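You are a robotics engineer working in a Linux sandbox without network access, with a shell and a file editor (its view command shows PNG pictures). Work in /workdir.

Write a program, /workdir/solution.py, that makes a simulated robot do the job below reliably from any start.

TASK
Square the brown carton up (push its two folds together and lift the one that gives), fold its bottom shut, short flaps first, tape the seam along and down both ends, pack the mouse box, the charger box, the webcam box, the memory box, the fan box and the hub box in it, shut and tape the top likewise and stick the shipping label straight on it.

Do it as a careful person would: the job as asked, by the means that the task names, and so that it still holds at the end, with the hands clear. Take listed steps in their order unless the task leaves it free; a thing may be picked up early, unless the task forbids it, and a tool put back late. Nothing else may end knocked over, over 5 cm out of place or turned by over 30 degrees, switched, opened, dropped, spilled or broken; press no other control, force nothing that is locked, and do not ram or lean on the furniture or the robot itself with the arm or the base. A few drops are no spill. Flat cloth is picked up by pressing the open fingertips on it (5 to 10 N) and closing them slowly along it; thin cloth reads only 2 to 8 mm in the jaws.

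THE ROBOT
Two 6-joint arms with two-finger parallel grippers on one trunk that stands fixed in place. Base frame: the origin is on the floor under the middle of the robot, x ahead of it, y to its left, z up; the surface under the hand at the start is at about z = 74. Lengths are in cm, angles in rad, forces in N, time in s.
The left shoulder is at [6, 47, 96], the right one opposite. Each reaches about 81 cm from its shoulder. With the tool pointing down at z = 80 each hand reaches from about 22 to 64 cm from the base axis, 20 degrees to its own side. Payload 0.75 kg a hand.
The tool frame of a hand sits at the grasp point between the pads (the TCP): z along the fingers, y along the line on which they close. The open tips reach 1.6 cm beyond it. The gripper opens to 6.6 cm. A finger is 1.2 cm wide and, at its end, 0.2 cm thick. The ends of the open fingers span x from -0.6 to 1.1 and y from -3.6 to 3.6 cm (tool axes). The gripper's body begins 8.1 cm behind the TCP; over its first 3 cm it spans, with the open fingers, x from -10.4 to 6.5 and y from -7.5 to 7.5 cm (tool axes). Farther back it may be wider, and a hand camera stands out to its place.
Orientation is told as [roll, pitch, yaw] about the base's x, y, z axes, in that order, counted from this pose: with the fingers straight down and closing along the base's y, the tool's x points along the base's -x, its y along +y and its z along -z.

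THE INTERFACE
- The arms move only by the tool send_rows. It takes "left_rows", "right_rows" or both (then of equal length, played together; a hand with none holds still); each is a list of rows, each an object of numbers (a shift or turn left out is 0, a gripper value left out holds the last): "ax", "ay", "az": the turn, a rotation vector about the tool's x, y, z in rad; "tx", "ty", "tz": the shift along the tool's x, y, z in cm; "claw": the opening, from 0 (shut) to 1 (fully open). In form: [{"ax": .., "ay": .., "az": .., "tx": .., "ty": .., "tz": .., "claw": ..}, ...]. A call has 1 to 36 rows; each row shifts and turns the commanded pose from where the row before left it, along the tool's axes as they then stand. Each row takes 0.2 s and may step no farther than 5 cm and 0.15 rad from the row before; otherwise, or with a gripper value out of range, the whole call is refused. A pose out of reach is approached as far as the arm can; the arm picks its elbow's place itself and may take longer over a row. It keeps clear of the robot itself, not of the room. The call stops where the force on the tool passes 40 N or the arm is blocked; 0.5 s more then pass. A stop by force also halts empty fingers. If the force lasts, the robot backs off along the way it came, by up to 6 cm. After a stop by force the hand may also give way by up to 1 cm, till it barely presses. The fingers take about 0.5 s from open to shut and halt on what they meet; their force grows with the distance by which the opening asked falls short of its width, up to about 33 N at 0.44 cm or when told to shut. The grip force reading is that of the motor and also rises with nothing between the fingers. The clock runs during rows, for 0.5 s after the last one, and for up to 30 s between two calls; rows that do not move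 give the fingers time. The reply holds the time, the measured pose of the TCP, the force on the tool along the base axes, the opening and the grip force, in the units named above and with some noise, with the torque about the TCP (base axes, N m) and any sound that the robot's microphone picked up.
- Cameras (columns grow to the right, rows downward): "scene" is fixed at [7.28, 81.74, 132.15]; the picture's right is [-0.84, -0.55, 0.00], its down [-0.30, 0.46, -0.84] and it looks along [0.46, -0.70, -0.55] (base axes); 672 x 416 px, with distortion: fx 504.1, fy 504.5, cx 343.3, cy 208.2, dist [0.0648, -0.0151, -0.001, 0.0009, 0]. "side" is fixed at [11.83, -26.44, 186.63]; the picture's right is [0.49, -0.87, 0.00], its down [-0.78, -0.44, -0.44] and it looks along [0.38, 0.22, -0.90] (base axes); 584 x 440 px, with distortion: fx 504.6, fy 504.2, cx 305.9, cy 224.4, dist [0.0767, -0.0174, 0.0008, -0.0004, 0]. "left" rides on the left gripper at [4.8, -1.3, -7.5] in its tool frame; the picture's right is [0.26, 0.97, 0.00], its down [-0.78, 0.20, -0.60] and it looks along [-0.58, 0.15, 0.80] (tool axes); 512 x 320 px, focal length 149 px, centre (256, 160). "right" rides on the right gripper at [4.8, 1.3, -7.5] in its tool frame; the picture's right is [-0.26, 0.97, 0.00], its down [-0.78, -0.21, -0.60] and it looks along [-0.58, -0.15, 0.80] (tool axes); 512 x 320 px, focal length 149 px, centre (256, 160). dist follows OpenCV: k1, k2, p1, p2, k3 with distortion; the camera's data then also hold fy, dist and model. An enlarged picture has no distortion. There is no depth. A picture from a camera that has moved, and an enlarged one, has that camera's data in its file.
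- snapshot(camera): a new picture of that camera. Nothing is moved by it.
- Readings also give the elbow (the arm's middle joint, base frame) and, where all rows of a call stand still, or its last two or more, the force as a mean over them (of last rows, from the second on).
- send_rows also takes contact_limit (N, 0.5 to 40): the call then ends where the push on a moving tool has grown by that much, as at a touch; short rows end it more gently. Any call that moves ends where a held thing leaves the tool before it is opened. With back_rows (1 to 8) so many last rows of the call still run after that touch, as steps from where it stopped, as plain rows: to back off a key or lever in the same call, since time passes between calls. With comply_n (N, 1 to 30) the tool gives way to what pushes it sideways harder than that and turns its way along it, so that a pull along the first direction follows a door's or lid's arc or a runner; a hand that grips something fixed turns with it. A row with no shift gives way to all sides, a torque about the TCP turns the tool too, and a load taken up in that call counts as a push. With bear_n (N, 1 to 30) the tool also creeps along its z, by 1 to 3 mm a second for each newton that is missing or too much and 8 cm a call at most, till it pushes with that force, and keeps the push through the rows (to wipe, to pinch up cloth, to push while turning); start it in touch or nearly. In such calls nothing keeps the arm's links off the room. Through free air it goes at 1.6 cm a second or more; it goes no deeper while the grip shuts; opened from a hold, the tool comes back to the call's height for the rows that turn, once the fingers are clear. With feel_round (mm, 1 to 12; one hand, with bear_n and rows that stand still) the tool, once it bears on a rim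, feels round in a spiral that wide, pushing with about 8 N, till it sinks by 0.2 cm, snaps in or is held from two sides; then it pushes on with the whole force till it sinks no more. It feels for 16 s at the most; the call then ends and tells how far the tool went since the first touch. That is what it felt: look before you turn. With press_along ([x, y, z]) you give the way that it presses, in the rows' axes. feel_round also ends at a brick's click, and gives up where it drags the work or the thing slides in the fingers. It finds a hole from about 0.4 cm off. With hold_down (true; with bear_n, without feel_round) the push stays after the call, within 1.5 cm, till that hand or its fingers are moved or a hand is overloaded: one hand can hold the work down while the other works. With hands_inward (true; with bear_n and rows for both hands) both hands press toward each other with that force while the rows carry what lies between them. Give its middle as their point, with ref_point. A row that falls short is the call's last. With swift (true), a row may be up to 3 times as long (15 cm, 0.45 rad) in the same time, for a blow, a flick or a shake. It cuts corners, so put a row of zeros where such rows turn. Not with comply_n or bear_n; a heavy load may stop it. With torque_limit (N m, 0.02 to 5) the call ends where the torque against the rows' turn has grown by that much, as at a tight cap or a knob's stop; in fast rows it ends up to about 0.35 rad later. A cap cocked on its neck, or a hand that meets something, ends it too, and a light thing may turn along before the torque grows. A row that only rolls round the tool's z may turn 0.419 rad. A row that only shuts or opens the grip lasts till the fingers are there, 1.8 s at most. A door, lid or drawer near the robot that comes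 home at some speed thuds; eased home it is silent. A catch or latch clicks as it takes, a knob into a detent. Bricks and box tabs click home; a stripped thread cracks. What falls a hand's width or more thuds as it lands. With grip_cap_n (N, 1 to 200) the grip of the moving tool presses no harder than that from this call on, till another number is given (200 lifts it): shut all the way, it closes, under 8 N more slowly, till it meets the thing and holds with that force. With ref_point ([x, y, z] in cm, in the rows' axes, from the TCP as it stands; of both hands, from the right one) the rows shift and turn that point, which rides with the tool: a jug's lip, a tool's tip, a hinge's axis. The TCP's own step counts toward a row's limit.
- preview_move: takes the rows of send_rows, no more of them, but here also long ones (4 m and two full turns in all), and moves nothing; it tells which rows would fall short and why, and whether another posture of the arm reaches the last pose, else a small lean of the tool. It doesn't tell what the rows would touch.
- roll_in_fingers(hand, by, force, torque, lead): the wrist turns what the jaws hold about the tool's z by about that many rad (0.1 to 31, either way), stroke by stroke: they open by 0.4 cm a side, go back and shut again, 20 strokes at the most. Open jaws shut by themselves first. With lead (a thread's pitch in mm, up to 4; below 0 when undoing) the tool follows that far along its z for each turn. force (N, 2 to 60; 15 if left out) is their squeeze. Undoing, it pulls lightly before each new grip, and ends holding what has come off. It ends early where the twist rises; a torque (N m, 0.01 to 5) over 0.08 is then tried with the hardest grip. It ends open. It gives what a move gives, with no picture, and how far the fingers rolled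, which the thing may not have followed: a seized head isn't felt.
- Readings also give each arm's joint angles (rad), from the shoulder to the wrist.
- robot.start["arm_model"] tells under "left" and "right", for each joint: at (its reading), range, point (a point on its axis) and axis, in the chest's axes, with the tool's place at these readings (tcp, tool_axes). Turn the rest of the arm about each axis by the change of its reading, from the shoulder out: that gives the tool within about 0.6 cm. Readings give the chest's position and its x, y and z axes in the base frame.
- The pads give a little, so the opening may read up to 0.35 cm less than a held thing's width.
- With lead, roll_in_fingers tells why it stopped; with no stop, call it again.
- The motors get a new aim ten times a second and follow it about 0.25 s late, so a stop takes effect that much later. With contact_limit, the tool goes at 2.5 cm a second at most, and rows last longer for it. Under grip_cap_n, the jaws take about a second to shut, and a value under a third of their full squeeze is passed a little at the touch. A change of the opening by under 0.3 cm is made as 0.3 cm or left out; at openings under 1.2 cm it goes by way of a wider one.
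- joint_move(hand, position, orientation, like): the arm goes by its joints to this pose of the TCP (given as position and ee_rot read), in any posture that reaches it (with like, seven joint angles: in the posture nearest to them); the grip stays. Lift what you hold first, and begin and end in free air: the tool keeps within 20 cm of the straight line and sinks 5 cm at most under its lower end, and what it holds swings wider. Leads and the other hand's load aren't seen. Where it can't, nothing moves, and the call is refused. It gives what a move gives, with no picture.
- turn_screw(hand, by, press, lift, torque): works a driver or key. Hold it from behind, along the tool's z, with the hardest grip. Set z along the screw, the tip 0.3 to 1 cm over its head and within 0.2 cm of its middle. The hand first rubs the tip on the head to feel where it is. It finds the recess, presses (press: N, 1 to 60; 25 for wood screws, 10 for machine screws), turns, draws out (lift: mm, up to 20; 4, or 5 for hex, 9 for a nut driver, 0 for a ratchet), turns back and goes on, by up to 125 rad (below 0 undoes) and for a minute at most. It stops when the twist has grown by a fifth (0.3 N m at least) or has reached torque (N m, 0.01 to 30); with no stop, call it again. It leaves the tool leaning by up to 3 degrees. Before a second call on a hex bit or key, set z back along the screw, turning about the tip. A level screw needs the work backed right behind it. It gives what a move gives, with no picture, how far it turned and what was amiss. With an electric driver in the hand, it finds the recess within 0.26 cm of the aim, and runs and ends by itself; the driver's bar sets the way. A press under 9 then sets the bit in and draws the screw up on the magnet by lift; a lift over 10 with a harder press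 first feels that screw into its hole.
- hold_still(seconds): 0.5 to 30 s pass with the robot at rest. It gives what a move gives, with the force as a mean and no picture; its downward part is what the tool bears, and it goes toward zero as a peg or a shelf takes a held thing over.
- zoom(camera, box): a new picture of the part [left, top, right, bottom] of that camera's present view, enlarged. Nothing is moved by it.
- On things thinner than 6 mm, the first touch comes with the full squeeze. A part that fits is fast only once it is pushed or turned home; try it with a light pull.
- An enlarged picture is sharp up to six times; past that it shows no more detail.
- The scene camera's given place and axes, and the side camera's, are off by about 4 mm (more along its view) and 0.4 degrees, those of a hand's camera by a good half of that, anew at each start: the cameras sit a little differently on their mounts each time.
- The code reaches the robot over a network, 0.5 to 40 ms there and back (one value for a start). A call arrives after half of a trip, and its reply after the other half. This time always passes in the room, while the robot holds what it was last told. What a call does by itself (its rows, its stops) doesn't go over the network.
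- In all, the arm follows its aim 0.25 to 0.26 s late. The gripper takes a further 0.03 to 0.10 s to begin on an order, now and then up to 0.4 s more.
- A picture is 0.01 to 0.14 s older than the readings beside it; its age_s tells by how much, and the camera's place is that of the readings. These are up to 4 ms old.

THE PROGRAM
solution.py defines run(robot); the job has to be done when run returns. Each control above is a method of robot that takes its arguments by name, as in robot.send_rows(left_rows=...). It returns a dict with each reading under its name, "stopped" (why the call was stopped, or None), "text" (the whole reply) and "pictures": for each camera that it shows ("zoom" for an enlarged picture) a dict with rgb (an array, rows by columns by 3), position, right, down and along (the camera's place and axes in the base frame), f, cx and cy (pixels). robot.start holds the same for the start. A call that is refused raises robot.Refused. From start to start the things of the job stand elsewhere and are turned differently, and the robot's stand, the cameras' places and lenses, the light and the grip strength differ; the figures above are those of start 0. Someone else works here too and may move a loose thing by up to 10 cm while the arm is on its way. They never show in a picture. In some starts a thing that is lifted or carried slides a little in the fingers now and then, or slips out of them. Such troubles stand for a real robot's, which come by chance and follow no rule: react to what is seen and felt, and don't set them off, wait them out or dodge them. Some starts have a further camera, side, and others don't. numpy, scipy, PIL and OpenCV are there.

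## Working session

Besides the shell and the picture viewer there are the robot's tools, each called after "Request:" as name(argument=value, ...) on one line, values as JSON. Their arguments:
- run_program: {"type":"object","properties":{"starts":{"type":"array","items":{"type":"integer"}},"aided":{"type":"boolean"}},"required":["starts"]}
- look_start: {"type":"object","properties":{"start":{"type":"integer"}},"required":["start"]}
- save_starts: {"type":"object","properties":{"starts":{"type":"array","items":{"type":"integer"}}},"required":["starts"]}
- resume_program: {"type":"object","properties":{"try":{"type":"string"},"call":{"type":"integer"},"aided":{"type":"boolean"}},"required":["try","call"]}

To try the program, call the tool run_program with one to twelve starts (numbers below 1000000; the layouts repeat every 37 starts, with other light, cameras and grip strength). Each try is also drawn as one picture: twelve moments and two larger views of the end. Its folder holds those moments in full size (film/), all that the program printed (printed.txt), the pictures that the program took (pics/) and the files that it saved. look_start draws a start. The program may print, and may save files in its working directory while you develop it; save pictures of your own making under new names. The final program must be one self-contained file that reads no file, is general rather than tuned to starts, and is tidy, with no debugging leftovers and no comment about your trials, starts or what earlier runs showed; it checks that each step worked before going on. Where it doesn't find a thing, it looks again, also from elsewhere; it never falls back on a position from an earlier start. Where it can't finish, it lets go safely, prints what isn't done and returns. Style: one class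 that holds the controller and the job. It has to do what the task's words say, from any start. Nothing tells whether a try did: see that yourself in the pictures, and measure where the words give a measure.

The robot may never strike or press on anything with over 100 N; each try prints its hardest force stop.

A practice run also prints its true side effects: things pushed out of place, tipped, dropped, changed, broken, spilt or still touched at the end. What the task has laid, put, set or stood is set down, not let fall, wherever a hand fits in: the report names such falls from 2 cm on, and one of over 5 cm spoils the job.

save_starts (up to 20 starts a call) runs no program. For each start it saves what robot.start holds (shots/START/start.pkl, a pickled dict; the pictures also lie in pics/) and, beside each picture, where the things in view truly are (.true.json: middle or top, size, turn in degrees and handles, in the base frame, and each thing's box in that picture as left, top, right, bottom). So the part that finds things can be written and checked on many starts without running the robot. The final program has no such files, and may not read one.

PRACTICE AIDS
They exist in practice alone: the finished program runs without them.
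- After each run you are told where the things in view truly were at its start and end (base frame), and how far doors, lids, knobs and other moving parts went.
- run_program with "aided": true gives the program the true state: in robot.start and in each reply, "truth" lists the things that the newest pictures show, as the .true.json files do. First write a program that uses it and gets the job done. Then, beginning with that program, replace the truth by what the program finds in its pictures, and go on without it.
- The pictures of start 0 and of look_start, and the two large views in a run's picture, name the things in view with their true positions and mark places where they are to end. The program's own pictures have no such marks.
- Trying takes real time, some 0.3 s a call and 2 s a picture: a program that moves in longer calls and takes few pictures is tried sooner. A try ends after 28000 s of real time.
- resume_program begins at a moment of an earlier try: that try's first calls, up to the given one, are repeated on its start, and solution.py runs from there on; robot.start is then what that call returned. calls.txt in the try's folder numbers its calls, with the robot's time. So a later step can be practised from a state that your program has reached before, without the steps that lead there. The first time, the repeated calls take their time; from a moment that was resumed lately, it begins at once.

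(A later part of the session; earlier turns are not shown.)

Request:
run_program(starts=[215,231,252,203,214,208,241,221,249,250], aided=true)

```text
start 215: the program ran to its end; ended at 1590 s after 1058 calls; force stops 1, the hardest at 40 N; side effects: none; picture: runs/099_start215/film.png
truly, at the start (base frame, cm): brown carton middle [45.2, 17.3, 74.2], turned -92.0 degrees; mouse box middle [32.7, 36.4, 75.9], turned 46.0 degrees; brown carton inside top [40.7, 17.5, 82.3], turned -92.0 degrees; charger box middle [32.3, 59.6, 75.7], turned -149.0 degrees; webcam box middle [46.5, 38.4, 76.3], turned -137.0 degrees; memory box middle [54.6, 60.9, 75.0], turned 110.0 degrees; fan box middle [56.0, 36.6, 75.2], turned 7.0 degrees; hub box middle [49.0, 51.1, 75.2], turned -24.0 degrees; shipping label middle [43.2, -32.7, 81.5], turned -106.0 degrees; brown carton back bottom flap middle [35.4, 1.7, 75.1], turned to 0.0 degrees (shut 90.0, open 0.0); brown carton left bottom flap middle [36.6, 20.7, 74.8], turned to 0.0 degrees (shut 90.0, open 0.0); brown carton back wall middle [44.5, 1.3, 75.1], turned to 178.0 degrees (shut 90.0, open 0.0); brown carton front bottom flap middle [36.1, 17.7, 74.2], turned to 0.0 degrees (shut 90.0, open 0.0); brown carton left wall middle [45.3, 20.3, 74.8], turned to 2.0 degrees (shut 90.0, open 0.0); red tape gun middle [43.1, -16.9, 76.9], turned -2.0 degrees; brown carton back top flap middle [53.7, 1.0, 75.1], turned to 0.0 degrees (shut 90.0, open 0.0)
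truly, at the end (base frame, cm): brown carton middle [30.2, -57.0, 79.2], turned 160.0 degrees; mouse box middle [32.3, -52.1, 76.4], turned -12.0 degrees; brown carton inside top [33.0, -49.3, 74.8], turned 160.0 degrees; charger box middle [31.7, -52.6, 80.0], turned -20.0 degrees; webcam box middle [35.0, -44.3, 77.0], turned 72.0 degrees; memory box middle [27.5, -46.2, 75.7], turned -13.0 degrees; fan box middle [39.1, -55.1, 75.9], turned 73.0 degrees; hub box middle [40.1, -47.4, 75.9], turned -17.0 degrees; shipping label middle [43.0, -33.4, 81.5], turned -99.0 degrees; brown carton front top flap middle [31.6, -53.2, 84.3], turned to 90.0 degrees (shut 90.0, open 0.0); brown carton right top flap middle [26.2, -46.9, 83.9], turned to 89.9 degrees (shut 90.0, open 0.0); brown carton back top flap middle [34.2, -45.4, 84.3], turned to 90.2 degrees (shut 90.0, open 0.0); brown carton left top flap middle [39.6, -51.7, 83.9], turned to 89.9 degrees (shut 90.0, open 0.0); brown carton right wall middle [22.4, -45.5, 79.3], turned to 89.2 degrees (shut 90.0, open 0.0); brown carton back wall middle [35.5, -41.6, 79.3], turned to 90.8 degrees (shut 90.0, open 0.0); brown carton left wall middle [43.4, -53.0, 79.3], turned to 89.2 degrees (shut 90.0, open 0.0)
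truly, parts that move: brown carton back bottom flap turns from 90 (shut) to 0 (open) degrees: 0 at the start, -3.2 to 90.3 on the way, 89.9 at the end; brown carton left bottom flap turns from 90 (shut) to 0 (open) degrees: 0 at the start, 0 to 142.1 on the way, 89.7 at the end; brown carton back wall turns from 90 (shut) to 0 (open) degrees: 178 at the start, 45 to 178 on the way, 90.8 at the end; brown carton front bottom flap turns from 90 (shut) to 0 (open) degrees: 0 at the start, -1 to 90.3 on the way, 89.9 at the end; brown carton left wall turns from 90 (shut) to 0 (open) degrees: 2 at the start, 2 to 98.3 on the way, 89.2 at the end; brown carton back top flap turns from 90 (shut) to 0 (open) degrees: 0 at the start, -151.6 to 90.3 on the way, 90.2 at the end; brown carton left top flap turns from 90 (shut) to 0 (open) degrees: 0 at the start, 0 to 145.1 on the way, 89.9 at the end; brown carton front top flap turns from 90 (shut) to 0 (open) degrees: 0 at the start, -154.5 to 90.3 on the way, 90 at the end
Trouble: the mouse box does not go down into the carton
Trouble: the arm stopped short (stopped in row 3 (left hand): the held thing left the tool; the commanded pose is now the measured one)
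Trouble: the long flaps do not shut
Trouble: the long flaps do not shut
Trouble: a pose is out of reach
Trouble: the arm stopped short (stopped in row 4 (right hand): the force on the tool passed its limit at 40 N (the readings are from after the stop); the commanded pose is now the measured one)
Trouble: the carton is not to be seen
Trouble: the carton is not to be seen
Trouble: the carton is not to be seen
Not done: shut and tape the top; peel the label off; lay it on the carton; press it down; take the hands away

start 231: the program ran to its end; ended at 930 s after 661 calls; force stops 5, the hardest at 49 N; side effects: none; picture: runs/099_start231/film.png
truly, at the start (base frame, cm): brown carton middle [41.0, 15.2, 74.2], turned -82.0 degrees; mouse box middle [39.3, 37.2, 75.9], turned 123.0 degrees; brown carton inside top [36.5, 14.7, 82.3], turned -82.0 degrees; charger box middle [37.7, 55.3, 75.7], turned -169.0 degrees; webcam box middle [62.6, 10.3, 76.3], turned -96.0 degrees; memory box middle [67.7, 36.6, 75.0], turned -47.0 degrees; fan box middle [51.8, 38.1, 75.2], turned -90.0 degrees; hub box middle [54.6, 57.9, 75.2], turned 49.0 degrees; shipping label middle [47.3, -32.7, 81.5], turned -85.0 degrees; brown carton back bottom flap middle [34.0, -1.8, 75.1], turned to 0.0 degrees (shut 90.0, open 0.0); brown carton back wall middle [43.1, -0.6, 75.1], turned to 178.0 degrees (shut 90.0, open 0.0); brown carton front bottom flap middle [31.9, 14.0, 74.2], turned to 0.0 degrees (shut 90.0, open 0.0); brown carton left bottom flap middle [31.9, 17.1, 74.8], turned to 0.0 degrees (shut 90.0, open 0.0); brown carton left wall middle [40.6, 18.2, 74.8], turned to 2.0 degrees (shut 90.0, open 0.0); brown carton back top flap middle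 [52.1, 0.6, 75.1], turned to 0.0 degrees (shut 90.0, open 0.0); brown carton front top flap middle [50.0, 16.4, 74.2], turned to 0.0 degrees (shut 90.0, open 0.0)
truly, at the end (base frame, cm): brown carton middle [30.2, -13.1, 79.2], turned 154.0 degrees; mouse box middle [41.5, 46.9, 75.9], turned 127.0 degrees; brown carton inside top [33.7, -5.7, 74.8], turned 154.0 degrees; charger box middle [37.7, 55.3, 75.7], turned -169.0 degrees; webcam box middle [58.1, 64.6, 76.3], turned -121.0 degrees; memory box middle [44.6, 64.7, 75.0], turned -89.0 degrees; fan box middle [50.8, 56.8, 75.2], turned -91.0 degrees; hub box middle [40.8, -5.0, 75.9], turned -24.0 degrees; shipping label middle [47.3, -32.7, 81.5], turned -85.0 degrees; label feeder middle [49.9, -32.5, 77.7], turned -85.0 degrees; brown carton front top flap middle [28.4, -16.7, 84.4], turned to -88.6 degrees (shut 90.0, open 0.0)
truly, parts that move: brown carton back bottom flap turns from 90 (shut) to 0 (open) degrees: 0 at the start, -2.8 to 90.3 on the way, 90 at the end; brown carton back wall turns from 90 (shut) to 0 (open) degrees: 178 at the start, 45 to 178 on the way, 90.3 at the end; brown carton front bottom flap turns from 90 (shut) to 0 (open) degrees: 0 at the start, -0.2 to 90.3 on the way, 90.1 at the end; brown carton left bottom flap turns from 90 (shut) to 0 (open) degrees: 0 at the start, 0 to 141.6 on the way, 89.8 at the end; brown carton left wall turns from 90 (shut) to 0 (open) degrees: 2 at the start, 2 to 97.3 on the way, 89.7 at the end; brown carton back top flap turns from 90 (shut) to 0 (open) degrees: 0 at the start, -152.1 to 1.4 on the way, -89.1 at the end; brown carton front top flap turns from 90 (shut) to 0 (open) degrees: 0 at the start, -151.9 to 6.1 on the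 way, -88.6 at the end; brown carton left top flap turns from 90 (shut) to 0 (open) degrees: 0 at the start, 0 to 0.6 on the way, 0.5 at the end
Trouble: the arm stopped short (stopped in row 3 (left hand): the held thing left the tool; the commanded pose is now the measured one)
Trouble: the arm stopped short (stopped in row 7 (left hand): the force on the tool passed its limit at 40 N (the readings are from after the stop); the commanded pose is now the measured one)
Trouble: the arm stopped short (stopped in row 2 (left hand): the force on the tool passed its limit at 40 N (the readings are from after the stop); the commanded pose is now the measured one)
Trouble: the arm stopped short (stopped in row 2 (left hand): the force on the tool passed its limit at 40 N (the readings are from after the stop); the commanded pose is now the measured one)
Trouble: the arm stopped short (stopped in row 2 (left hand): the force on the tool passed its limit at 40 N (the readings are from after the stop); the commanded pose is now the measured one)
Trouble: the arm stopped short (stopped in row 2 (left hand): the force on the tool passed its limit at 49 N (the readings are from after the stop); the commanded pose is now the measured one)
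Trouble: a pose is out of reach
Trouble: a pose is out of reach
Trouble: a pose is out of reach
Trouble: a pose is out of reach
Trouble: a pose is out of reach
Trouble: a pose is out of reach
Not done: pack the fan box; pack the memory box; pack the webcam box; pack the mouse box; pack the charger box; fold the short top flaps; push the carton to the tape gun; shut and tape the top; peel the label off; lay it on the carton; press it down; take the hands away

start 252: the program ran to its end; ended at 1537 s after 1013 calls; force stops 1, the hardest at 42 N; side effects: parcel gun is still touched; picture: runs/099_start252/film.png
truly, at the start (base frame, cm): brown carton middle [45.2, 17.3, 74.2], turned -92.0 degrees; mouse box middle [32.7, 36.4, 75.9], turned 46.0 degrees; brown carton inside top [40.7, 17.5, 82.3], turned -92.0 degrees; charger box middle [32.3, 59.6, 75.7], turned -149.0 degrees; webcam box middle [46.5, 38.4, 76.3], turned -137.0 degrees; memory box middle [54.6, 60.9, 75.0], turned 110.0 degrees; fan box middle [56.0, 36.6, 75.2], turned 7.0 degrees; hub box middle [49.0, 51.1, 75.2], turned -24.0 degrees; shipping label middle [43.2, -32.7, 81.5], turned -106.0 degrees; brown carton back bottom flap middle [35.4, 1.7, 75.1], turned to 0.0 degrees (shut 90.0, open 0.0); brown carton right bottom flap middle [35.7, -1.3, 74.5], turned to -0.0 degrees (shut 90.0, open 0.0); brown carton back wall middle [44.5, 1.3, 75.1], turned to 178.0 degrees (shut 90.0, open 0.0); brown carton front bottom flap middle [36.1, 17.7, 74.2], turned to 0.0 degrees (shut 90.0, open 0.0); brown carton left bottom flap middle [36.6, 20.7, 74.8], turned to 0.0 degrees (shut 90.0, open 0.0); red tape gun middle [43.1, -16.9, 76.9], turned -2.0 degrees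; brown carton left wall middle [45.3, 20.3, 74.8], turned to 2.0 degrees (shut 90.0, open 0.0)
truly, at the end (base frame, cm): brown carton middle [38.5, 4.3, 79.2], turned 152.0 degrees; mouse box middle [40.7, 8.9, 76.2], turned 153.0 degrees; brown carton inside top [42.4, 11.5, 74.8], turned 152.0 degrees; charger box middle [41.1, 9.2, 79.8], turned -27.0 degrees; webcam box middle [44.5, 15.4, 77.0], turned 64.0 degrees; memory box middle [35.6, 12.9, 75.7], turned -27.0 degrees; fan box middle [46.4, 4.6, 75.9], turned 65.0 degrees; hub box middle [48.9, 11.9, 75.9], turned -31.0 degrees; shipping label middle [43.4, -33.2, 81.5], turned -96.0 degrees; label feeder middle [45.7, -33.6, 77.7], turned -106.0 degrees; red tape gun middle [23.6, -22.1, 81.2], turned 23.0 degrees; brown carton back top flap middle [45.1, 17.1, 87.8], turned to 29.6 degrees (shut 90.0, open 0.0)
truly, parts that move: brown carton back bottom flap turns from 90 (shut) to 0 (open) degrees: 0 at the start, -2.5 to 90.3 on the way, 90 at the end; brown carton right bottom flap turns from 90 (shut) to 0 (open) degrees: -0 at the start, -0 to 142.5 on the way, 89.7 at the end; brown carton back wall turns from 90 (shut) to 0 (open) degrees: 178 at the start, 45 to 178 on the way, 91.1 at the end; brown carton front bottom flap turns from 90 (shut) to 0 (open) degrees: 0 at the start, -0.6 to 90.3 on the way, 90 at the end; brown carton left bottom flap turns from 90 (shut) to 0 (open) degrees: 0 at the start, 0 to 142.8 on the way, 89.7 at the end; brown carton left wall turns from 90 (shut) to 0 (open) degrees: 2 at the start, 2 to 99.2 on the way, 88.9 at the end; brown carton left top flap turns from 90 (shut) to 0 (open) degrees: 0 at the start, 0 to 145.9 on the way, 88.6 at the end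; brown carton front top flap turns from 90 (shut) to 0 (open) degrees: 0 at the start, -154.7 to 90.3 on the way, 29.1 at the end
Trouble: the arm stopped short (stopped in row 2 (right hand): the force on the tool passed its limit at 42 N (the readings are from after the stop); the commanded pose is now the measured one)
Trouble: the arm stopped short (stopped in row 21 (right hand): the held thing left the tool; the commanded pose is now the measured one)
Trouble: the gun is not to be seen
Trouble: the gun is not to be seen
Trouble: the gun is not to be seen
Trouble: a pose is out of reach
Trouble: a pose is out of reach
Not done: shut and tape the top; peel the label off; lay it on the carton; press it down; take the hands away

start 203: the program ran to its end; ended at 1190 s after 806 calls; force stops 0; side effects: none; picture: runs/099_start203/film.png
truly, at the start (base frame, cm): brown carton middle [39.7, 4.2, 74.2], turned -82.0 degrees; mouse box middle [33.6, 25.1, 75.9], turned -134.0 degrees; brown carton inside top [35.2, 3.5, 82.3], turned -82.0 degrees; charger box middle [67.0, 28.7, 75.7], turned 20.0 degrees; webcam box middle [54.6, 21.1, 76.3], turned 82.0 degrees; memory box middle [36.2, 38.2, 75.0], turned 90.0 degrees; fan box middle [52.5, 29.7, 75.2], turned 177.0 degrees; hub box middle [44.5, 24.7, 75.2], turned 158.0 degrees; shipping label middle [54.1, -50.1, 81.5], turned -54.0 degrees; brown carton back bottom flap middle [32.8, -12.9, 75.1], turned to 0.0 degrees (shut 90.0, open 0.0); brown carton back wall middle [41.9, -11.7, 75.1], turned to 178.0 degrees (shut 90.0, open 0.0); brown carton front bottom flap middle [30.6, 2.9, 74.2], turned to 0.0 degrees (shut 90.0, open 0.0); brown carton left bottom flap middle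 [30.6, 5.9, 74.8], turned to 0.0 degrees (shut 90.0, open 0.0); brown carton left wall middle [39.2, 7.2, 74.8], turned to 2.0 degrees (shut 90.0, open 0.0); brown carton back top flap middle [50.9, -10.4, 75.1], turned to 0.0 degrees (shut 90.0, open 0.0); brown carton front top flap middle [48.7, 5.4, 74.2], turned to 0.0 degrees (shut 90.0, open 0.0)
truly, at the end (base frame, cm): brown carton middle [37.6, -13.8, 79.2], turned 180.0 degrees; mouse box middle [37.6, -8.5, 76.2], turned 0.0 degrees; brown carton inside top [37.7, -5.6, 74.8], turned 180.0 degrees; charger box middle [37.7, -7.9, 79.8], turned -180.0 degrees; webcam box middle [37.6, -0.4, 77.0], turned -87.0 degrees; memory box middle [31.0, -6.9, 75.7], turned 179.0 degrees; fan box middle [44.2, -9.6, 75.9], turned -1.0 degrees; hub box middle [43.1, -2.3, 75.9], turned 175.0 degrees; shipping label middle [38.1, -9.7, 84.5], turned -90.0 degrees; label feeder middle [56.2, -48.6, 77.7], turned -54.0 degrees; red tape gun middle [44.2, -30.8, 76.9], turned 5.0 degrees
truly, parts that move: brown carton back bottom flap turns from 90 (shut) to 0 (open) degrees: 0 at the start, -2.5 to 90.3 on the way, 90 at the end; brown carton back wall turns from 90 (shut) to 0 (open) degrees: 178 at the start, 45 to 178 on the way, 90.1 at the end; brown carton front bottom flap turns from 90 (shut) to 0 (open) degrees: 0 at the start, -0.6 to 90.3 on the way, 90 at the end; brown carton left bottom flap turns from 90 (shut) to 0 (open) degrees: 0 at the start, 0 to 142.1 on the way, 89.7 at the end; brown carton left wall turns from 90 (shut) to 0 (open) degrees: 2 at the start, 2 to 99.7 on the way, 89.9 at the end; brown carton back top flap turns from 90 (shut) to 0 (open) degrees: 0 at the start, -150.2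 to 90.3 on the way, 90.2 at the end; brown carton front top flap turns from 90 (shut) to 0 (open) degrees: 0 at the start, -151.7 to 90.3 on the way, 90.2 at the end; brown carton left top flap turns from 90 (shut) to 0 (open) degrees: 0 at the start, 0 to 146.1 on the way, 90 at the end

start 214: the program ran to its end; ended at 1199 s after 807 calls; force stops 0; side effects: none; picture: runs/099_start214/film.png
truly, at the start (base frame, cm): brown carton middle [29.1, 9.5, 74.2], turned -84.0 degrees; mouse box middle [37.3, 31.6, 75.9], turned 145.0 degrees; brown carton inside top [24.7, 9.0, 82.3], turned -84.0 degrees; charger box middle [59.5, 39.1, 75.7], turned 117.0 degrees; webcam box middle [54.4, 5.7, 76.3], turned -129.0 degrees; memory box middle [40.9, 48.8, 75.0], turned 78.0 degrees; fan box middle [63.4, 26.6, 75.2], turned 158.0 degrees; hub box middle [49.1, 21.9, 75.2], turned -41.0 degrees; shipping label middle [37.5, -44.7, 81.5], turned -105.0 degrees; brown carton back top flap middle [39.9, -5.4, 75.1], turned to 0.0 degrees (shut 90.0, open 0.0); brown carton back wall middle [30.9, -6.4, 75.1], turned to 178.0 degrees (shut 90.0, open 0.0); brown carton back bottom flap middle [21.8, -7.4, 75.1], turned to 0.0 degrees (shut 90.0, open 0.0); brown carton front top flap middle [38.2, 10.5, 74.2], turned to 0.0 degrees (shut 90.0, open 0.0); brown carton left top flap middle [37.5, 13.4, 74.8], turned to 0.0 degrees (shut 90.0, open 0.0); brown carton left wall middle [28.8, 12.5, 74.8], turned to 2.0 degrees (shut 90.0, open 0.0); brown carton front bottom flap middle [20.0, 8.5, 74.2], turned to 0.0 degrees (shut 90.0, open 0.0)
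truly, at the end (base frame, cm): brown carton middle [37.6, -12.6, 79.2], turned 180.0 degrees; mouse box middle [37.8, -7.5, 76.2], turned -180.0 degrees; brown carton inside top [37.6, -4.5, 74.8], turned 180.0 degrees; charger box middle [37.7, -7.2, 79.8], turned -180.0 degrees; webcam box middle [37.7, 0.5, 77.0], turned 96.0 degrees; memory box middle [31.2, -6.2, 75.7], turned -179.0 degrees; fan box middle [44.8, -8.3, 75.9], turned 93.0 degrees; hub box middle [43.5, -1.4, 75.9], turned -2.0 degrees; shipping label middle [37.8, -8.5, 84.5], turned -90.0 degrees; label feeder middle [40.0, -45.4, 77.7], turned -105.0 degrees
truly, parts that move: brown carton back top flap turns from 90 (shut) to 0 (open) degrees: 0 at the start, -152.8 to 90.3 on the way, 90.2 at the end; brown carton back wall turns from 90 (shut) to 0 (open) degrees: 178 at the start, 45 to 178 on the way, 90.4 at the end; brown carton back bottom flap turns from 90 (shut) to 0 (open) degrees: 0 at the start, -3.1 to 90.3 on the way, 90 at the end; brown carton front top flap turns from 90 (shut) to 0 (open) degrees: 0 at the start, -151.1 to 90.3 on the way, 90.2 at the end; brown carton left top flap turns from 90 (shut) to 0 (open) degrees: 0 at the start, 0 to 146.1 on the way, 89.9 at the end; brown carton left wall turns from 90 (shut) to 0 (open) degrees: 2 at the start, 2 to 100.9 on the way, 89.6 at the end; brown carton front bottom flap turns from 90 (shut) to 0 (open) degrees: 0 at the start, -1.1 to 90.3 on the way, 90 at the end; brown carton left bottom flap turns from 90 (shut) to 0 (open) degrees: 0 at the start, 0 to 142 on the way, 89.7 at the end
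Trouble: the mouse box does not go down into the carton

start 208: the program ran to its end; ended at 1207 s after 806 calls; force stops 0; side effects: none; picture: runs/099_start208/film.png
truly, at the start (base frame, cm): brown carton middle [32.9, 5.0, 74.2], turned -71.0 degrees; mouse box middle [36.3, 25.4, 75.9], turned -112.0 degrees; brown carton inside top [28.7, 3.6, 82.3], turned -71.0 degrees; charger box middle [30.2, 39.8, 75.7], turned -144.0 degrees; webcam box middle [51.9, 42.7, 76.3], turned -151.0 degrees; memory box middle [63.7, 35.4, 75.0], turned 159.0 degrees; fan box middle [58.0, 16.7, 75.2], turned 65.0 degrees; hub box middle [48.3, 20.9, 75.2], turned -58.0 degrees; shipping label middle [54.4, -45.6, 81.5], turned -67.0 degrees; brown carton back bottom flap middle [29.5, -13.0, 75.1], turned to 0.0 degrees (shut 90.0, open 0.0); brown carton back wall middle [38.2, -10.1, 75.1], turned to 178.0 degrees (shut 90.0, open 0.0); brown carton front bottom flap middle [24.3, 2.1, 74.2], turned to 0.0 degrees (shut 90.0, open 0.0); brown carton left bottom flap middle [23.7, 5.0, 74.8], turned to 0.0 degrees (shut 90.0, open 0.0); brown carton left wall middle [32.0, 7.9, 74.8], turned to 2.0 degrees (shut 90.0, open 0.0); brown carton back top flap middle [46.8, -7.1, 75.1], turned to 0.0 degrees (shut 90.0, open 0.0); brown carton front top flap middle [41.6, 8.0, 74.2], turned to 0.0 degrees (shut 90.0, open 0.0)
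truly, at the end (base frame, cm): brown carton middle [37.5, -13.6, 79.2], turned 179.0 degrees; mouse box middle [37.6, -8.4, 76.2], turned -1.0 degrees; charger box middle [37.8, -7.9, 79.8], turned -1.0 degrees; webcam box middle [38.2, -0.5, 76.8], turned 89.0 degrees; memory box middle [31.4, -6.9, 75.7], turned 177.0 degrees; fan box middle [44.5, -9.6, 75.9], turned 87.0 degrees; hub box middle [43.8, -2.2, 75.9], turned -179.0 degrees; shipping label middle [37.8, -9.8, 84.5], turned -91.0 degrees; label feeder middle [56.8, -44.6, 77.7], turned -67.0 degrees; red tape gun middle [43.4, -25.2, 76.9], turned 3.0 degrees
truly, parts that move: brown carton back bottom flap turns from 90 (shut) to 0 (open) degrees: 0 at the start, -2.9 to 90.3 on the way, 90 at the end; brown carton back wall turns from 90 (shut) to 0 (open) degrees: 178 at the start, 45 to 178 on the way, 90.4 at the end; brown carton front bottom flap turns from 90 (shut) to 0 (open) degrees: 0 at the start, -0.2 to 90.3 on the way, 90 at the end; brown carton left bottom flap turns from 90 (shut) to 0 (open) degrees: 0 at the start, 0 to 141.5 on the way, 89.7 at the end; brown carton left wall turns from 90 (shut) to 0 (open) degrees: 2 at the start, 2 to 97.9 on the way, 89.6 at the end; brown carton back top flap turns from 90 (shut) to 0 (open) degrees: 0 at the start, -149.5 to 90.3 on the way, 90.1 at the end; brown carton front top flap turns from 90 (shut) to 0 (open) degrees: 0 at the start, -153.5 to 90.3 on the way, 90.2 at the end; brown carton left top flap turns from 90 (shut) to 0 (open) degrees: 0 at the start, 0 to 145.2 on the way, 89.9 at the end
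Trouble: the fan box has slid in the fingers

start 241: the program ran to its end; ended at 1134 s after 726 calls; force stops 0; side effects: none; picture: runs/099_start241/film.png
truly, at the start (base frame, cm): brown carton middle [29.0, 15.2, 74.2], turned -82.0 degrees; mouse box middle [58.6, 12.4, 75.9], turned 23.0 degrees; brown carton inside top [24.6, 14.6, 82.3], turned -82.0 degrees; charger box middle [38.5, 45.0, 75.7], turned 37.0 degrees; webcam box middle [52.2, -2.4, 76.3], turned -170.0 degrees; memory box middle [55.6, 53.1, 75.0], turned -70.0 degrees; fan box middle [41.4, 32.0, 75.2], turned 136.0 degrees; hub box middle [58.3, 42.4, 75.2], turned -130.0 degrees; shipping label middle [43.7, -37.6, 81.5], turned -109.0 degrees; brown carton back wall middle [31.1, -0.7, 75.1], turned to 178.0 degrees (shut 90.0, open 0.0); brown carton back bottom flap middle [22.1, -1.9, 75.1], turned to 0.0 degrees (shut 90.0, open 0.0); brown carton back top flap middle [40.2, 0.5, 75.1], turned to 0.0 degrees (shut 90.0, open 0.0); brown carton front bottom flap middle [19.9, 14.0, 74.2], turned to 0.0 degrees (shut 90.0, open 0.0); brown carton left wall middle [28.6, 18.2, 74.8], turned to 2.0 degrees (shut 90.0, open 0.0); brown carton left bottom flap middle [19.9, 17.0, 74.8], turned to 0.0 degrees (shut 90.0, open 0.0); brown carton front top flap middle [38.1, 16.4, 74.2], turned to 0.0 degrees (shut 90.0, open 0.0)
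truly, at the end (base frame, cm): brown carton middle [37.9, -12.2, 79.2], turned -180.0 degrees; mouse box middle [38.0, -7.0, 76.2], turned 0.0 degrees; brown carton inside top [37.9, -4.0, 74.8], turned -180.0 degrees; charger box middle [38.1, -6.5, 79.8], turned 180.0 degrees; webcam box middle [38.2, 1.0, 77.0], turned 92.0 degrees; memory box middle [31.6, -5.8, 75.7], turned 1.0 degrees; fan box middle [44.8, -8.0, 75.9], turned -90.0 degrees; hub box middle [43.6, -0.8, 75.9], turned -3.0 degrees; shipping label middle [38.2, -8.1, 84.5], turned -90.0 degrees; label feeder middle [46.2, -38.4, 77.7], turned -109.0 degrees
truly, parts that move: brown carton back wall turns from 90 (shut) to 0 (open) degrees: 178 at the start, 45 to 178 on the way, 90 at the end; brown carton back bottom flap turns from 90 (shut) to 0 (open) degrees: 0 at the start, -3.3 to 90.3 on the way, 90 at the end; brown carton back top flap turns from 90 (shut) to 0 (open) degrees: 0 at the start, -150.1 to 90.3 on the way, 90.1 at the end; brown carton front bottom flap turns from 90 (shut) to 0 (open) degrees: 0 at the start, -1.2 to 90.3 on the way, 90 at the end; brown carton left wall turns from 90 (shut) to 0 (open) degrees: 2 at the start, 2 to 99.7 on the way, 90 at the end; brown carton left bottom flap turns from 90 (shut) to 0 (open) degrees: 0 at the start, 0 to 142.5 on the way, 89.7 at the end; brown carton front top flap turns from 90 (shut) to 0 (open) degrees: 0 at the start, -153.5 to 90.3 on the way, 90.2 at the end; brown carton left top flap turns from 90 (shut) to 0 (open) degrees: 0 at the start, 0 to 146.1 on the way, 90 at the end

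start 221: the program ran to its end; ended at 1179 s after 780 calls; force stops 0; side effects: none; picture: runs/099_start221/film.png
truly, at the start (base frame, cm): brown carton middle [48.6, 2.2, 74.2], turned -83.0 degrees; mouse box middle [36.1, 22.0, 75.9], turned 35.0 degrees; brown carton inside top [44.2, 1.6, 82.3], turned -83.0 degrees; charger box middle [46.6, 42.5, 75.7], turned -170.0 degrees; webcam box middle [56.9, 41.5, 76.3], turned -153.0 degrees; memory box middle [34.6, 38.0, 75.0], turned -79.0 degrees; fan box middle [66.8, 27.6, 75.2], turned 159.0 degrees; hub box middle [50.4, 22.1, 75.2], turned 138.0 degrees; shipping label middle [67.2, -38.8, 81.5], turned -88.0 degrees; brown carton front bottom flap middle [39.5, 1.1, 74.2], turned to 0.0 degrees (shut 90.0, open 0.0); brown carton back bottom flap middle [41.5, -14.8, 75.1], turned to 0.0 degrees (shut 90.0, open 0.0); brown carton left bottom flap middle [39.5, 4.1, 74.8], turned to 0.0 degrees (shut 90.0, open 0.0); brown carton right bottom flap middle [42.3, -17.7, 74.5], turned to -0.0 degrees (shut 90.0, open 0.0); brown carton back wall middle [50.6, -13.7, 75.1], turned to 178.0 degrees (shut 90.0, open 0.0); brown carton left wall middle [48.2, 5.2, 74.8], turned to 2.0 degrees (shut 90.0, open 0.0); brown carton right wall middle [51.0, -16.7, 74.5], turned to 2.0 degrees (shut 90.0, open 0.0)
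truly, at the end (base frame, cm): brown carton middle [37.3, -13.8, 79.2], turned 179.0 degrees; mouse box middle [37.5, -8.3, 76.2], turned 180.0 degrees; brown carton inside top [37.4, -5.7, 74.8], turned 179.0 degrees; charger box middle [37.4, -8.2, 79.8], turned -1.0 degrees; webcam box middle [37.9, -0.5, 76.9], turned 86.0 degrees; memory box middle [31.1, -7.0, 75.7], turned 0.0 degrees; fan box middle [44.2, -9.9, 75.9], turned -95.0 degrees; hub box middle [43.5, -2.7, 75.9], turned 175.0 degrees; shipping label middle [37.6, -9.8, 84.5], turned -91.0 degrees; red tape gun middle [44.6, -37.2, 76.9], turned -18.0 degrees
truly, parts that move: brown carton front bottom flap turns from 90 (shut) to 0 (open) degrees: 0 at the start, -1.6 to 90.3 on the way, 90 at the end; brown carton back bottom flap turns from 90 (shut) to 0 (open) degrees: 0 at the start, -2.8 to 90.3 on the way, 90 at the end; brown carton left bottom flap turns from 90 (shut) to 0 (open) degrees: 0 at the start, 0 to 143.1 on the way, 89.7 at the end; brown carton right bottom flap turns from 90 (shut) to 0 (open) degrees: -0 at the start, -0 to 140.6 on the way, 89.7 at the end; brown carton back wall turns from 90 (shut) to 0 (open) degrees: 178 at the start, 45 to 178 on the way, 90 at the end; brown carton left wall turns from 90 (shut) to 0 (open) degrees: 2 at the start, 2 to 99.8 on the way, 90 at the end; brown carton right wall turns from 90 (shut) to 0 (open) degrees: 2 at the start, 2 to 135 on the way, 90 at the end; brown carton left top flap turns from 90 (shut) to 0 (open) degrees: 0 at the start, 0 to 146.1 on the way, 89.9 at the end
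Trouble: the arm stopped short (stopped in row 3 (left hand): the held thing left the tool; the commanded pose is now the measured one)

start 249: the program ran to its end; ended at 1169 s after 747 calls; force stops 0; side effects: none; picture: runs/099_start249/film.png
truly, at the start (base frame, cm): mouse box middle [43.1, 37.3, 75.9], turned -93.0 degrees; brown carton inside top [43.8, 14.4, 82.3], turned -78.0 degrees; charger box middle [50.4, 46.7, 75.7], turned 59.0 degrees; webcam box middle [46.0, 56.4, 76.3], turned 66.0 degrees; memory box middle [67.8, 45.5, 75.0], turned 128.0 degrees; fan box middle [59.8, 35.7, 75.2], turned 112.0 degrees; hub box middle [65.3, 21.3, 75.2], turned -141.0 degrees; shipping label middle [54.1, -37.0, 81.5], turned -103.0 degrees; brown carton back bottom flap middle [42.7, -2.3, 75.1], turned to 0.0 degrees (shut 90.0, open 0.0); brown carton right bottom flap middle [43.8, -5.1, 74.5], turned to -0.0 degrees (shut 90.0, open 0.0); brown carton left bottom flap middle [39.0, 16.4, 74.8], turned to 0.0 degrees (shut 90.0, open 0.0); brown carton front bottom flap middle [39.3, 13.3, 74.2], turned to 0.0 degrees (shut 90.0, open 0.0); brown carton left wall middle [47.5, 18.3, 74.8], turned to 2.0 degrees (shut 90.0, open 0.0); brown carton back wall middle [51.6, -0.3, 75.1], turned to 178.0 degrees (shut 90.0, open 0.0); brown carton right wall middle [52.3, -3.3, 74.5], turned to 2.0 degrees (shut 90.0, open 0.0); brown carton left top flap middle [56.1, 20.1, 74.8], turned to 0.0 degrees (shut 90.0, open 0.0)
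truly, at the end (base frame, cm): brown carton middle [37.3, -11.2, 79.2], turned 178.0 degrees; mouse box middle [37.4, -6.2, 76.2], turned -2.0 degrees; brown carton inside top [37.6, -3.1, 74.8], turned 178.0 degrees; charger box middle [37.5, -5.5, 79.8], turned 177.0 degrees; webcam box middle [37.9, 1.9, 77.0], turned -92.0 degrees; memory box middle [31.1, -4.3, 75.7], turned 177.0 degrees; fan box middle [44.1, -7.3, 75.9], turned -92.0 degrees; hub box middle [43.7, 0.3, 75.9], turned -4.0 degrees; shipping label middle [37.9, -7.2, 84.6], turned -94.0 degrees; label feeder middle [56.6, -37.6, 77.7], turned -103.0 degrees
truly, parts that move: brown carton back bottom flap turns from 90 (shut) to 0 (open) degrees: 0 at the start, -2.5 to 90.3 on the way, 90 at the end; brown carton right bottom flap turns from 90 (shut) to 0 (open) degrees: -0 at the start, -0 to 141.7 on the way, 89.7 at the end; brown carton left bottom flap turns from 90 (shut) to 0 (open) degrees: 0 at the start, 0 to 142.6 on the way, 89.7 at the end; brown carton front bottom flap turns from 90 (shut) to 0 (open) degrees: 0 at the start, -0.5 to 90.3 on the way, 90 at the end; brown carton left wall turns from 90 (shut) to 0 (open) degrees: 2 at the start, 2 to 93.4 on the way, 90.2 at the end; brown carton back wall turns from 90 (shut) to 0 (open) degrees: 178 at the start, 45 to 178 on the way, 89.8 at the end; brown carton right wall turns from 90 (shut) to 0 (open) degrees: 2 at the start, 2 to 135 on the way, 90.2 at the end; brown carton left top flap turns from 90 (shut) to 0 (open) degrees: 0 at the start, 0 to 142.7 on the way, 89.6 at the end

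start 250: the program ran to its end; ended at 1149 s after 788 calls; force stops 0; side effects: parcel gun is still touched; picture: runs/099_start250/film.png
truly, at the start (base frame, cm): mouse box middle [39.9, 28.2, 75.9], turned -119.0 degrees; brown carton inside top [42.9, 9.4, 82.3], turned -98.0 degrees; charger box middle [29.3, 25.0, 75.7], turned 173.0 degrees; webcam box middle [64.3, 20.5, 76.3], turned 125.0 degrees; memory box middle [31.8, 48.2, 75.0], turned -36.0 degrees; fan box middle [64.6, 10.6, 75.2], turned 151.0 degrees; hub box middle [54.6, 27.8, 75.2], turned -88.0 degrees; shipping label middle [63.7, -44.0, 81.5], turned -117.0 degrees; brown carton back bottom flap middle [36.1, -5.8, 75.1], turned to 0.0 degrees (shut 90.0, open 0.0); brown carton right bottom flap middle [36.1, -8.8, 74.5], turned to -0.0 degrees (shut 90.0, open 0.0); brown carton back wall middle [45.2, -7.1, 75.1], turned to 178.0 degrees (shut 90.0, open 0.0); brown carton right wall middle [44.8, -10.1, 74.5], turned to 2.0 degrees (shut 90.0, open 0.0); brown carton front bottom flap middle [38.3, 10.0, 74.2], turned to 0.0 degrees (shut 90.0, open 0.0); brown carton left bottom flap middle [39.1, 13.0, 74.8], turned to 0.0 degrees (shut 90.0, open 0.0); brown carton back top flap middle [54.2, -8.3, 75.1], turned to 0.0 degrees (shut 90.0, open 0.0); brown carton left wall middle [47.8, 11.8, 74.8], turned to 2.0 degrees (shut 90.0, open 0.0)
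truly, at the end (base frame, cm): brown carton middle [37.7, -13.0, 79.2], turned 180.0 degrees; mouse box middle [37.5, -8.0, 76.2], turned 0.0 degrees; brown carton inside top [37.7, -4.9, 74.8], turned 180.0 degrees; charger box middle [37.7, -7.5, 79.8], turned 0.0 degrees; webcam box middle [37.9, 0.2, 77.0], turned -89.0 degrees; memory box middle [31.3, -6.5, 75.7], turned 0.0 degrees; fan box middle [44.6, -8.8, 75.9], turned -179.0 degrees; hub box middle [43.6, -1.7, 75.9], turned 178.0 degrees; shipping label middle [63.7, -44.0, 81.5], turned -117.0 degrees; red tape gun middle [48.9, -25.0, 113.3], turned -3.0 degrees; brown carton front top flap middle [37.7, -9.0, 84.3], turned to 90.2 degrees (shut 90.0, open 0.0); brown carton left top flap middle [44.8, -4.9, 83.9], turned to 90.0 degrees (shut 90.0, open 0.0); brown carton back top flap middle [37.7, -0.7, 84.3], turned to 90.3 degrees (shut 90.0, open 0.0); brown carton right top flap middle [30.6, -4.8, 83.9], turned to 90.0 degrees (shut 90.0, open 0.0)
truly, parts that move: brown carton back bottom flap turns from 90 (shut) to 0 (open) degrees: 0 at the start, -3.1 to 90.3 on the way, 90 at the end; brown carton right bottom flap turns from 90 (shut) to 0 (open) degrees: -0 at the start, -0 to 141.5 on the way, 89.7 at the end; brown carton back wall turns from 90 (shut) to 0 (open) degrees: 178 at the start, 45 to 178 on the way, 90.4 at the end; brown carton right wall turns from 90 (shut) to 0 (open) degrees: 2 at the start, 2 to 135 on the way, 89.6 at the end; brown carton front bottom flap turns from 90 (shut) to 0 (open) degrees: 0 at the start, -0.8 to 90.3 on the way, 90 at the end; brown carton left bottom flap turns from 90 (shut) to 0 (open) degrees: 0 at the start, 0 to 142.3 on the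 way, 89.7 at the end; brown carton back top flap turns from 90 (shut) to 0 (open) degrees: 0 at the start, -150.2 to 90.3 on the way, 90.3 at the end; brown carton left wall turns from 90 (shut) to 0 (open) degrees: 2 at the start, 2 to 99.3 on the way, 89.6 at the end
Trouble: the arm stopped short (out of reach)
Trouble: the arm stopped short (out of reach)
Trouble: a pose is out of reach
Trouble: a pose is out of reach
Trouble: a pose is out of reach
Trouble: a pose is out of reach
Trouble: a pose is out of reach
Trouble: a pose is out of reach
Trouble: a pose is out of reach
Not done: shut and tape the top; peel the label off; lay it on the carton; press it down; take the hands away
```

```bash
cd /workdir; for s in 215 252 250 231; do echo "=== $s"; grep -nE "^(ERROR|RECOVER|STEP)|STOPPED|REFUSED|out of reach" runs/099_start$s/log.txt | cut -c1-230 | awk '/STEP/{last=$0; next} {if(last){print last; last=""} print}'; done; cat sl
```

```text
=== 215
384:STEP 12 pack the mouse box  call 548 t 790 real 530
401:ERROR 12 572 RuntimeError('the mouse box does not go down into the carton') ['pack:1480']
402:RECOVER 572
417:STEP 12 pack the mouse box  call 590 t 840 real 557
424:  STOPPED 601 stopped in row 3 (left hand): the held thing left the tool; the commanded pose is now the measured one
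426:ERROR 12 601 RuntimeError('the arm stopped short (stopped in row 3 (left hand): the held thing left the tool; the commanded pose is now the measured one)') ['pack:1462', 'take_box:1408', 'move:1027', 'heed:930']
427:RECOVER 601
500:STEP 16 shut and tape the top  call 706 t 1009 real 646
513:ERROR 16 725 RuntimeError('the long flaps do not shut') ['tape_seam:1937', 'close_long_flaps:1694', 'check_seam:1705']
514:RECOVER 725
523:STEP 16 shut and tape the top  call 734 t 1056 real 680
533:ERROR 16 749 RuntimeError('the long flaps do not shut') ['tape_seam:1937', 'close_long_flaps:1694', 'check_seam:1705']
534:RECOVER 749
543:STEP 16 shut and tape the top  call 758 t 1096 real 710
597:ERROR 16 826 RuntimeError('a pose is out of reach') ['tape_seam:1953', 'roll:1868', 'move:1026']
598:RECOVER 826
614:STEP 16 shut and tape the top  call 846 t 1221 real 801
623:  STOPPED 858 stopped in row 4 (right hand): the force on the tool passed its limit at 40 N (the readings are from after the stop); the commanded pose is now the measured one
625:ERROR 16 858 RuntimeError('the arm stopped short (stopped in row 4 (right hand): the force on the tool passed its limit at 40 N (the readings are from after the stop); the commanded pose is now the measured one)') ['tape_seam:
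626:RECOVER 858
655:ERROR rec 926 RuntimeError('the carton is not to be seen') ['recover:2082', 'find:1190']
656:RECOVER 926
684:ERROR rec 992 RuntimeError('the carton is not to be seen') ['recover:2082', 'find:1190']
685:RECOVER 992
713:ERROR rec 1058 RuntimeError('the carton is not to be seen') ['recover:2082', 'find:1190']
=== 252
177:STEP 5 shut and tape the bottom  call 262 t 423 real 311
197:  STOPPED 294 stopped in row 2 (right hand): the force on the tool passed its limit at 42 N (the readings are from after the stop); the commanded pose is now the measured one
199:ERROR 5 294 RuntimeError('the arm stopped short (stopped in row 2 (right hand): the force on the tool passed its limit at 42 N (the readings are from after the stop); the commanded pose is now the measured one)') ['tape_seam:1
200:RECOVER 294
472:STEP 16 shut and tape the top  call 675 t 971 real 648
492:  STOPPED 706 stopped in row 21 (right hand): the held thing left the tool; the commanded pose is now the measured one
494:ERROR 16 706 RuntimeError('the arm stopped short (stopped in row 21 (right hand): the held thing left the tool; the commanded pose is now the measured one)') ['tape_seam:1938', 'take_gun:1836', 'move_gun:1839', 'move:1027', 'h
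495:RECOVER 706
506:STEP 16 shut and tape the top  call 718 t 1033 real 700
542:ERROR 16 800 RuntimeError('the gun is not to be seen') ['tape_seam:1938', 'take_gun:1835', 'grip_gun:1806', 'close_in:1230', 'hover:1222', 'find:1190']
543:RECOVER 800
552:STEP 16 shut and tape the top  call 809 t 1186 real 782
587:ERROR 16 890 RuntimeError('the gun is not to be seen') ['tape_seam:1938', 'take_gun:1835', 'grip_gun:1806', 'close_in:1230', 'hover:1222', 'find:1190']
588:RECOVER 890
598:STEP 16 shut and tape the top  call 900 t 1337 real 856
634:ERROR 16 982 RuntimeError('the gun is not to be seen') ['tape_seam:1938', 'take_gun:1835', 'grip_gun:1806', 'close_in:1230', 'hover:1222', 'find:1190']
635:RECOVER 982
645:STEP 16 shut and tape the top  call 993 t 1491 real 939
647:ERROR 16 994 RuntimeError('a pose is out of reach') ['tape_seam:1937', 'close_long_flaps:1684', 'hover:1221', 'approach:1114']
648:RECOVER 994
657:STEP 16 shut and tape the top  call 1003 t 1518 real 950
659:ERROR 16 1004 RuntimeError('a pose is out of reach') ['tape_seam:1937', 'close_long_flaps:1684', 'hover:1221', 'approach:1114']
660:RECOVER 1004
=== 250
31:STEP 1 make room wood_end 65.0 y0 15 call 60 t 107 real 139
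98:    156 left hand out of reach, approached as far as the arm can: row 3 (row 3: the arm can't take that pose from this posture; short by 1.5 cm and 0.017 rad)
100:ERROR 1 156 RuntimeError('the arm stopped short (out of reach)') ['make_room:1445', 'move_box:1437', 'set_box_down:1426', 'move:1027', 'heed:930']
101:RECOVER 156
103:    158 left hand out of reach, approached as far as the arm can: row 1 (row 1: the arm can't take that pose from this posture; short by 1.1 cm and 0.017 rad)
105:ERROR rec 158 RuntimeError('the arm stopped short (out of reach)') ['recover:2078', 'free_hand:2071', 'back_off:2050', 'move:1027', 'heed:930']
106:RECOVER 158
465:STEP 16 shut and tape the top  call 659 t 972 real 638
536:ERROR 16 744 RuntimeError('a pose is out of reach') ['tape_seam:1958', 'put_gun_back:1857', 'move_gun:1839', 'move:1026']
537:RECOVER 744
544:ERROR rec 752 RuntimeError('a pose is out of reach') ['recover:2078', 'free_hand:2063', 'put_gun_back:1857', 'move_gun:1839', 'move:1026']
545:RECOVER 752
552:ERROR rec 760 RuntimeError('a pose is out of reach') ['recover:2078', 'free_hand:2063', 'put_gun_back:1857', 'move_gun:1839', 'move:1026']
553:RECOVER 760
560:ERROR rec 768 RuntimeError('a pose is out of reach') ['recover:2078', 'free_hand:2063', 'put_gun_back:1857', 'move_gun:1839', 'move:1026']
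561:RECOVER 768
568:ERROR rec 776 RuntimeError('a pose is out of reach') ['recover:2078', 'free_hand:2063', 'put_gun_back:1857', 'move_gun:1839', 'move:1026']
569:RECOVER 776
574:ERROR rec 782 RuntimeError('a pose is out of reach') ['recover:2078', 'free_hand:2063', 'put_gun_back:1857', 'move_gun:1839', 'move:1026']
575:RECOVER 782
580:ERROR rec 788 RuntimeError('a pose is out of reach') ['recover:2078', 'free_hand:2063', 'put_gun_back:1857', 'move_gun:1839', 'move:1026']
=== 231
31:STEP 1 make room wood_end 74.0 y0 18 call 60 t 104 real 139
43:  STOPPED 82 stopped in row 3 (left hand): the held thing left the tool; the commanded pose is now the measured one
45:ERROR 1 82 RuntimeError('the arm stopped short (stopped in row 3 (left hand): the held thing left the tool; the commanded pose is now the measured one)') ['make_room:1445', 'move_box:1436', 'take_box:1408', 'move:1027', 'heed:9
46:RECOVER 82
279:STEP 8 pack the hub box  call 401 t 644 real 460
299:  STOPPED 429 stopped in row 7 (left hand): the force on the tool passed its limit at 40 N (the readings are from after the stop); the commanded pose is now the measured one
301:ERROR 8 429 RuntimeError('the arm stopped short (stopped in row 7 (left hand): the force on the tool passed its limit at 40 N (the readings are from after the stop); the commanded pose is now the measured one)') ['pack:1478', 
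302:RECOVER 429
305:  STOPPED 433 stopped in row 2 (left hand): the force on the tool passed its limit at 40 N (the readings are from after the stop); the commanded pose is now the measured one
307:ERROR rec 433 RuntimeError('the arm stopped short (stopped in row 2 (left hand): the force on the tool passed its limit at 40 N (the readings are from after the stop); the commanded pose is now the measured one)') ['recover:20
308:RECOVER 433
312:  STOPPED 438 stopped in row 2 (left hand): the force on the tool passed its limit at 40 N (the readings are from after the stop); the commanded pose is now the measured one
314:ERROR rec 438 RuntimeError('the arm stopped short (stopped in row 2 (left hand): the force on the tool passed its limit at 40 N (the readings are from after the stop); the commanded pose is now the measured one)') ['recover:20
315:RECOVER 438
320:  STOPPED 444 stopped in row 2 (left hand): the force on the tool passed its limit at 40 N (the readings are from after the stop); the commanded pose is now the measured one
322:ERROR rec 444 RuntimeError('the arm stopped short (stopped in row 2 (left hand): the force on the tool passed its limit at 40 N (the readings are from after the stop); the commanded pose is now the measured one)') ['recover:20
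323:RECOVER 444
330:  STOPPED 452 stopped in row 2 (left hand): the force on the tool passed its limit at 49 N (the readings are from after the stop); the commanded pose is now the measured one
332:ERROR rec 452 RuntimeError('the arm stopped short (stopped in row 2 (left hand): the force on the tool passed its limit at 49 N (the readings are from after the stop); the commanded pose is now the measured one)') ['recover:20
333:RECOVER 452
365:STEP 9 pack the fan box  call 499 t 745 real 518
373:ERROR 9 510 RuntimeError('a pose is out of reach') ['pack:1467', 'approach:1114']
374:RECOVER 510
387:STEP 9 pack the fan box  call 526 t 782 real 536
397:ERROR 9 539 RuntimeError('a pose is out of reach') ['pack:1467', 'approach:1114']
398:RECOVER 539
410:STEP 9 pack the fan box  call 553 t 812 real 551
419:ERROR 9 565 RuntimeError('a pose is out of reach') ['pack:1467', 'approach:1114']
420:RECOVER 565
432:STEP 9 pack the fan box  call 579 t 841 real 566
443:ERROR 9 593 RuntimeError('a pose is out of reach') ['pack:1467', 'approach:1114']
444:RECOVER 593
456:STEP 9 pack the fan box  call 607 t 871 real 582
466:ERROR 9 620 RuntimeError('a pose is out of reach') ['pack:1467', 'approach:1114']
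467:RECOVER 620
479:STEP 9 pack the fan box  call 634 t 901 real 597
489:ERROR 9 647 RuntimeError('a pose is out of reach') ['pack:1467', 'approach:1114']
490:RECOVER 647
#!/bin/bash
# ./sl RUN STEP [v]: log of one step
d=$(ls -d /workdir/runs/$1* | head -1)
awk -v s="$2" '/^STEP/{on=($2==s)} on' $d/log.txt | { [ -n "$3" ] && cat || grep -v "^    \."; } | sed -E 's/ +/ /g; s/\[ /[/g; s/ \]/]/g' | cut -c1-${W:-210}
```

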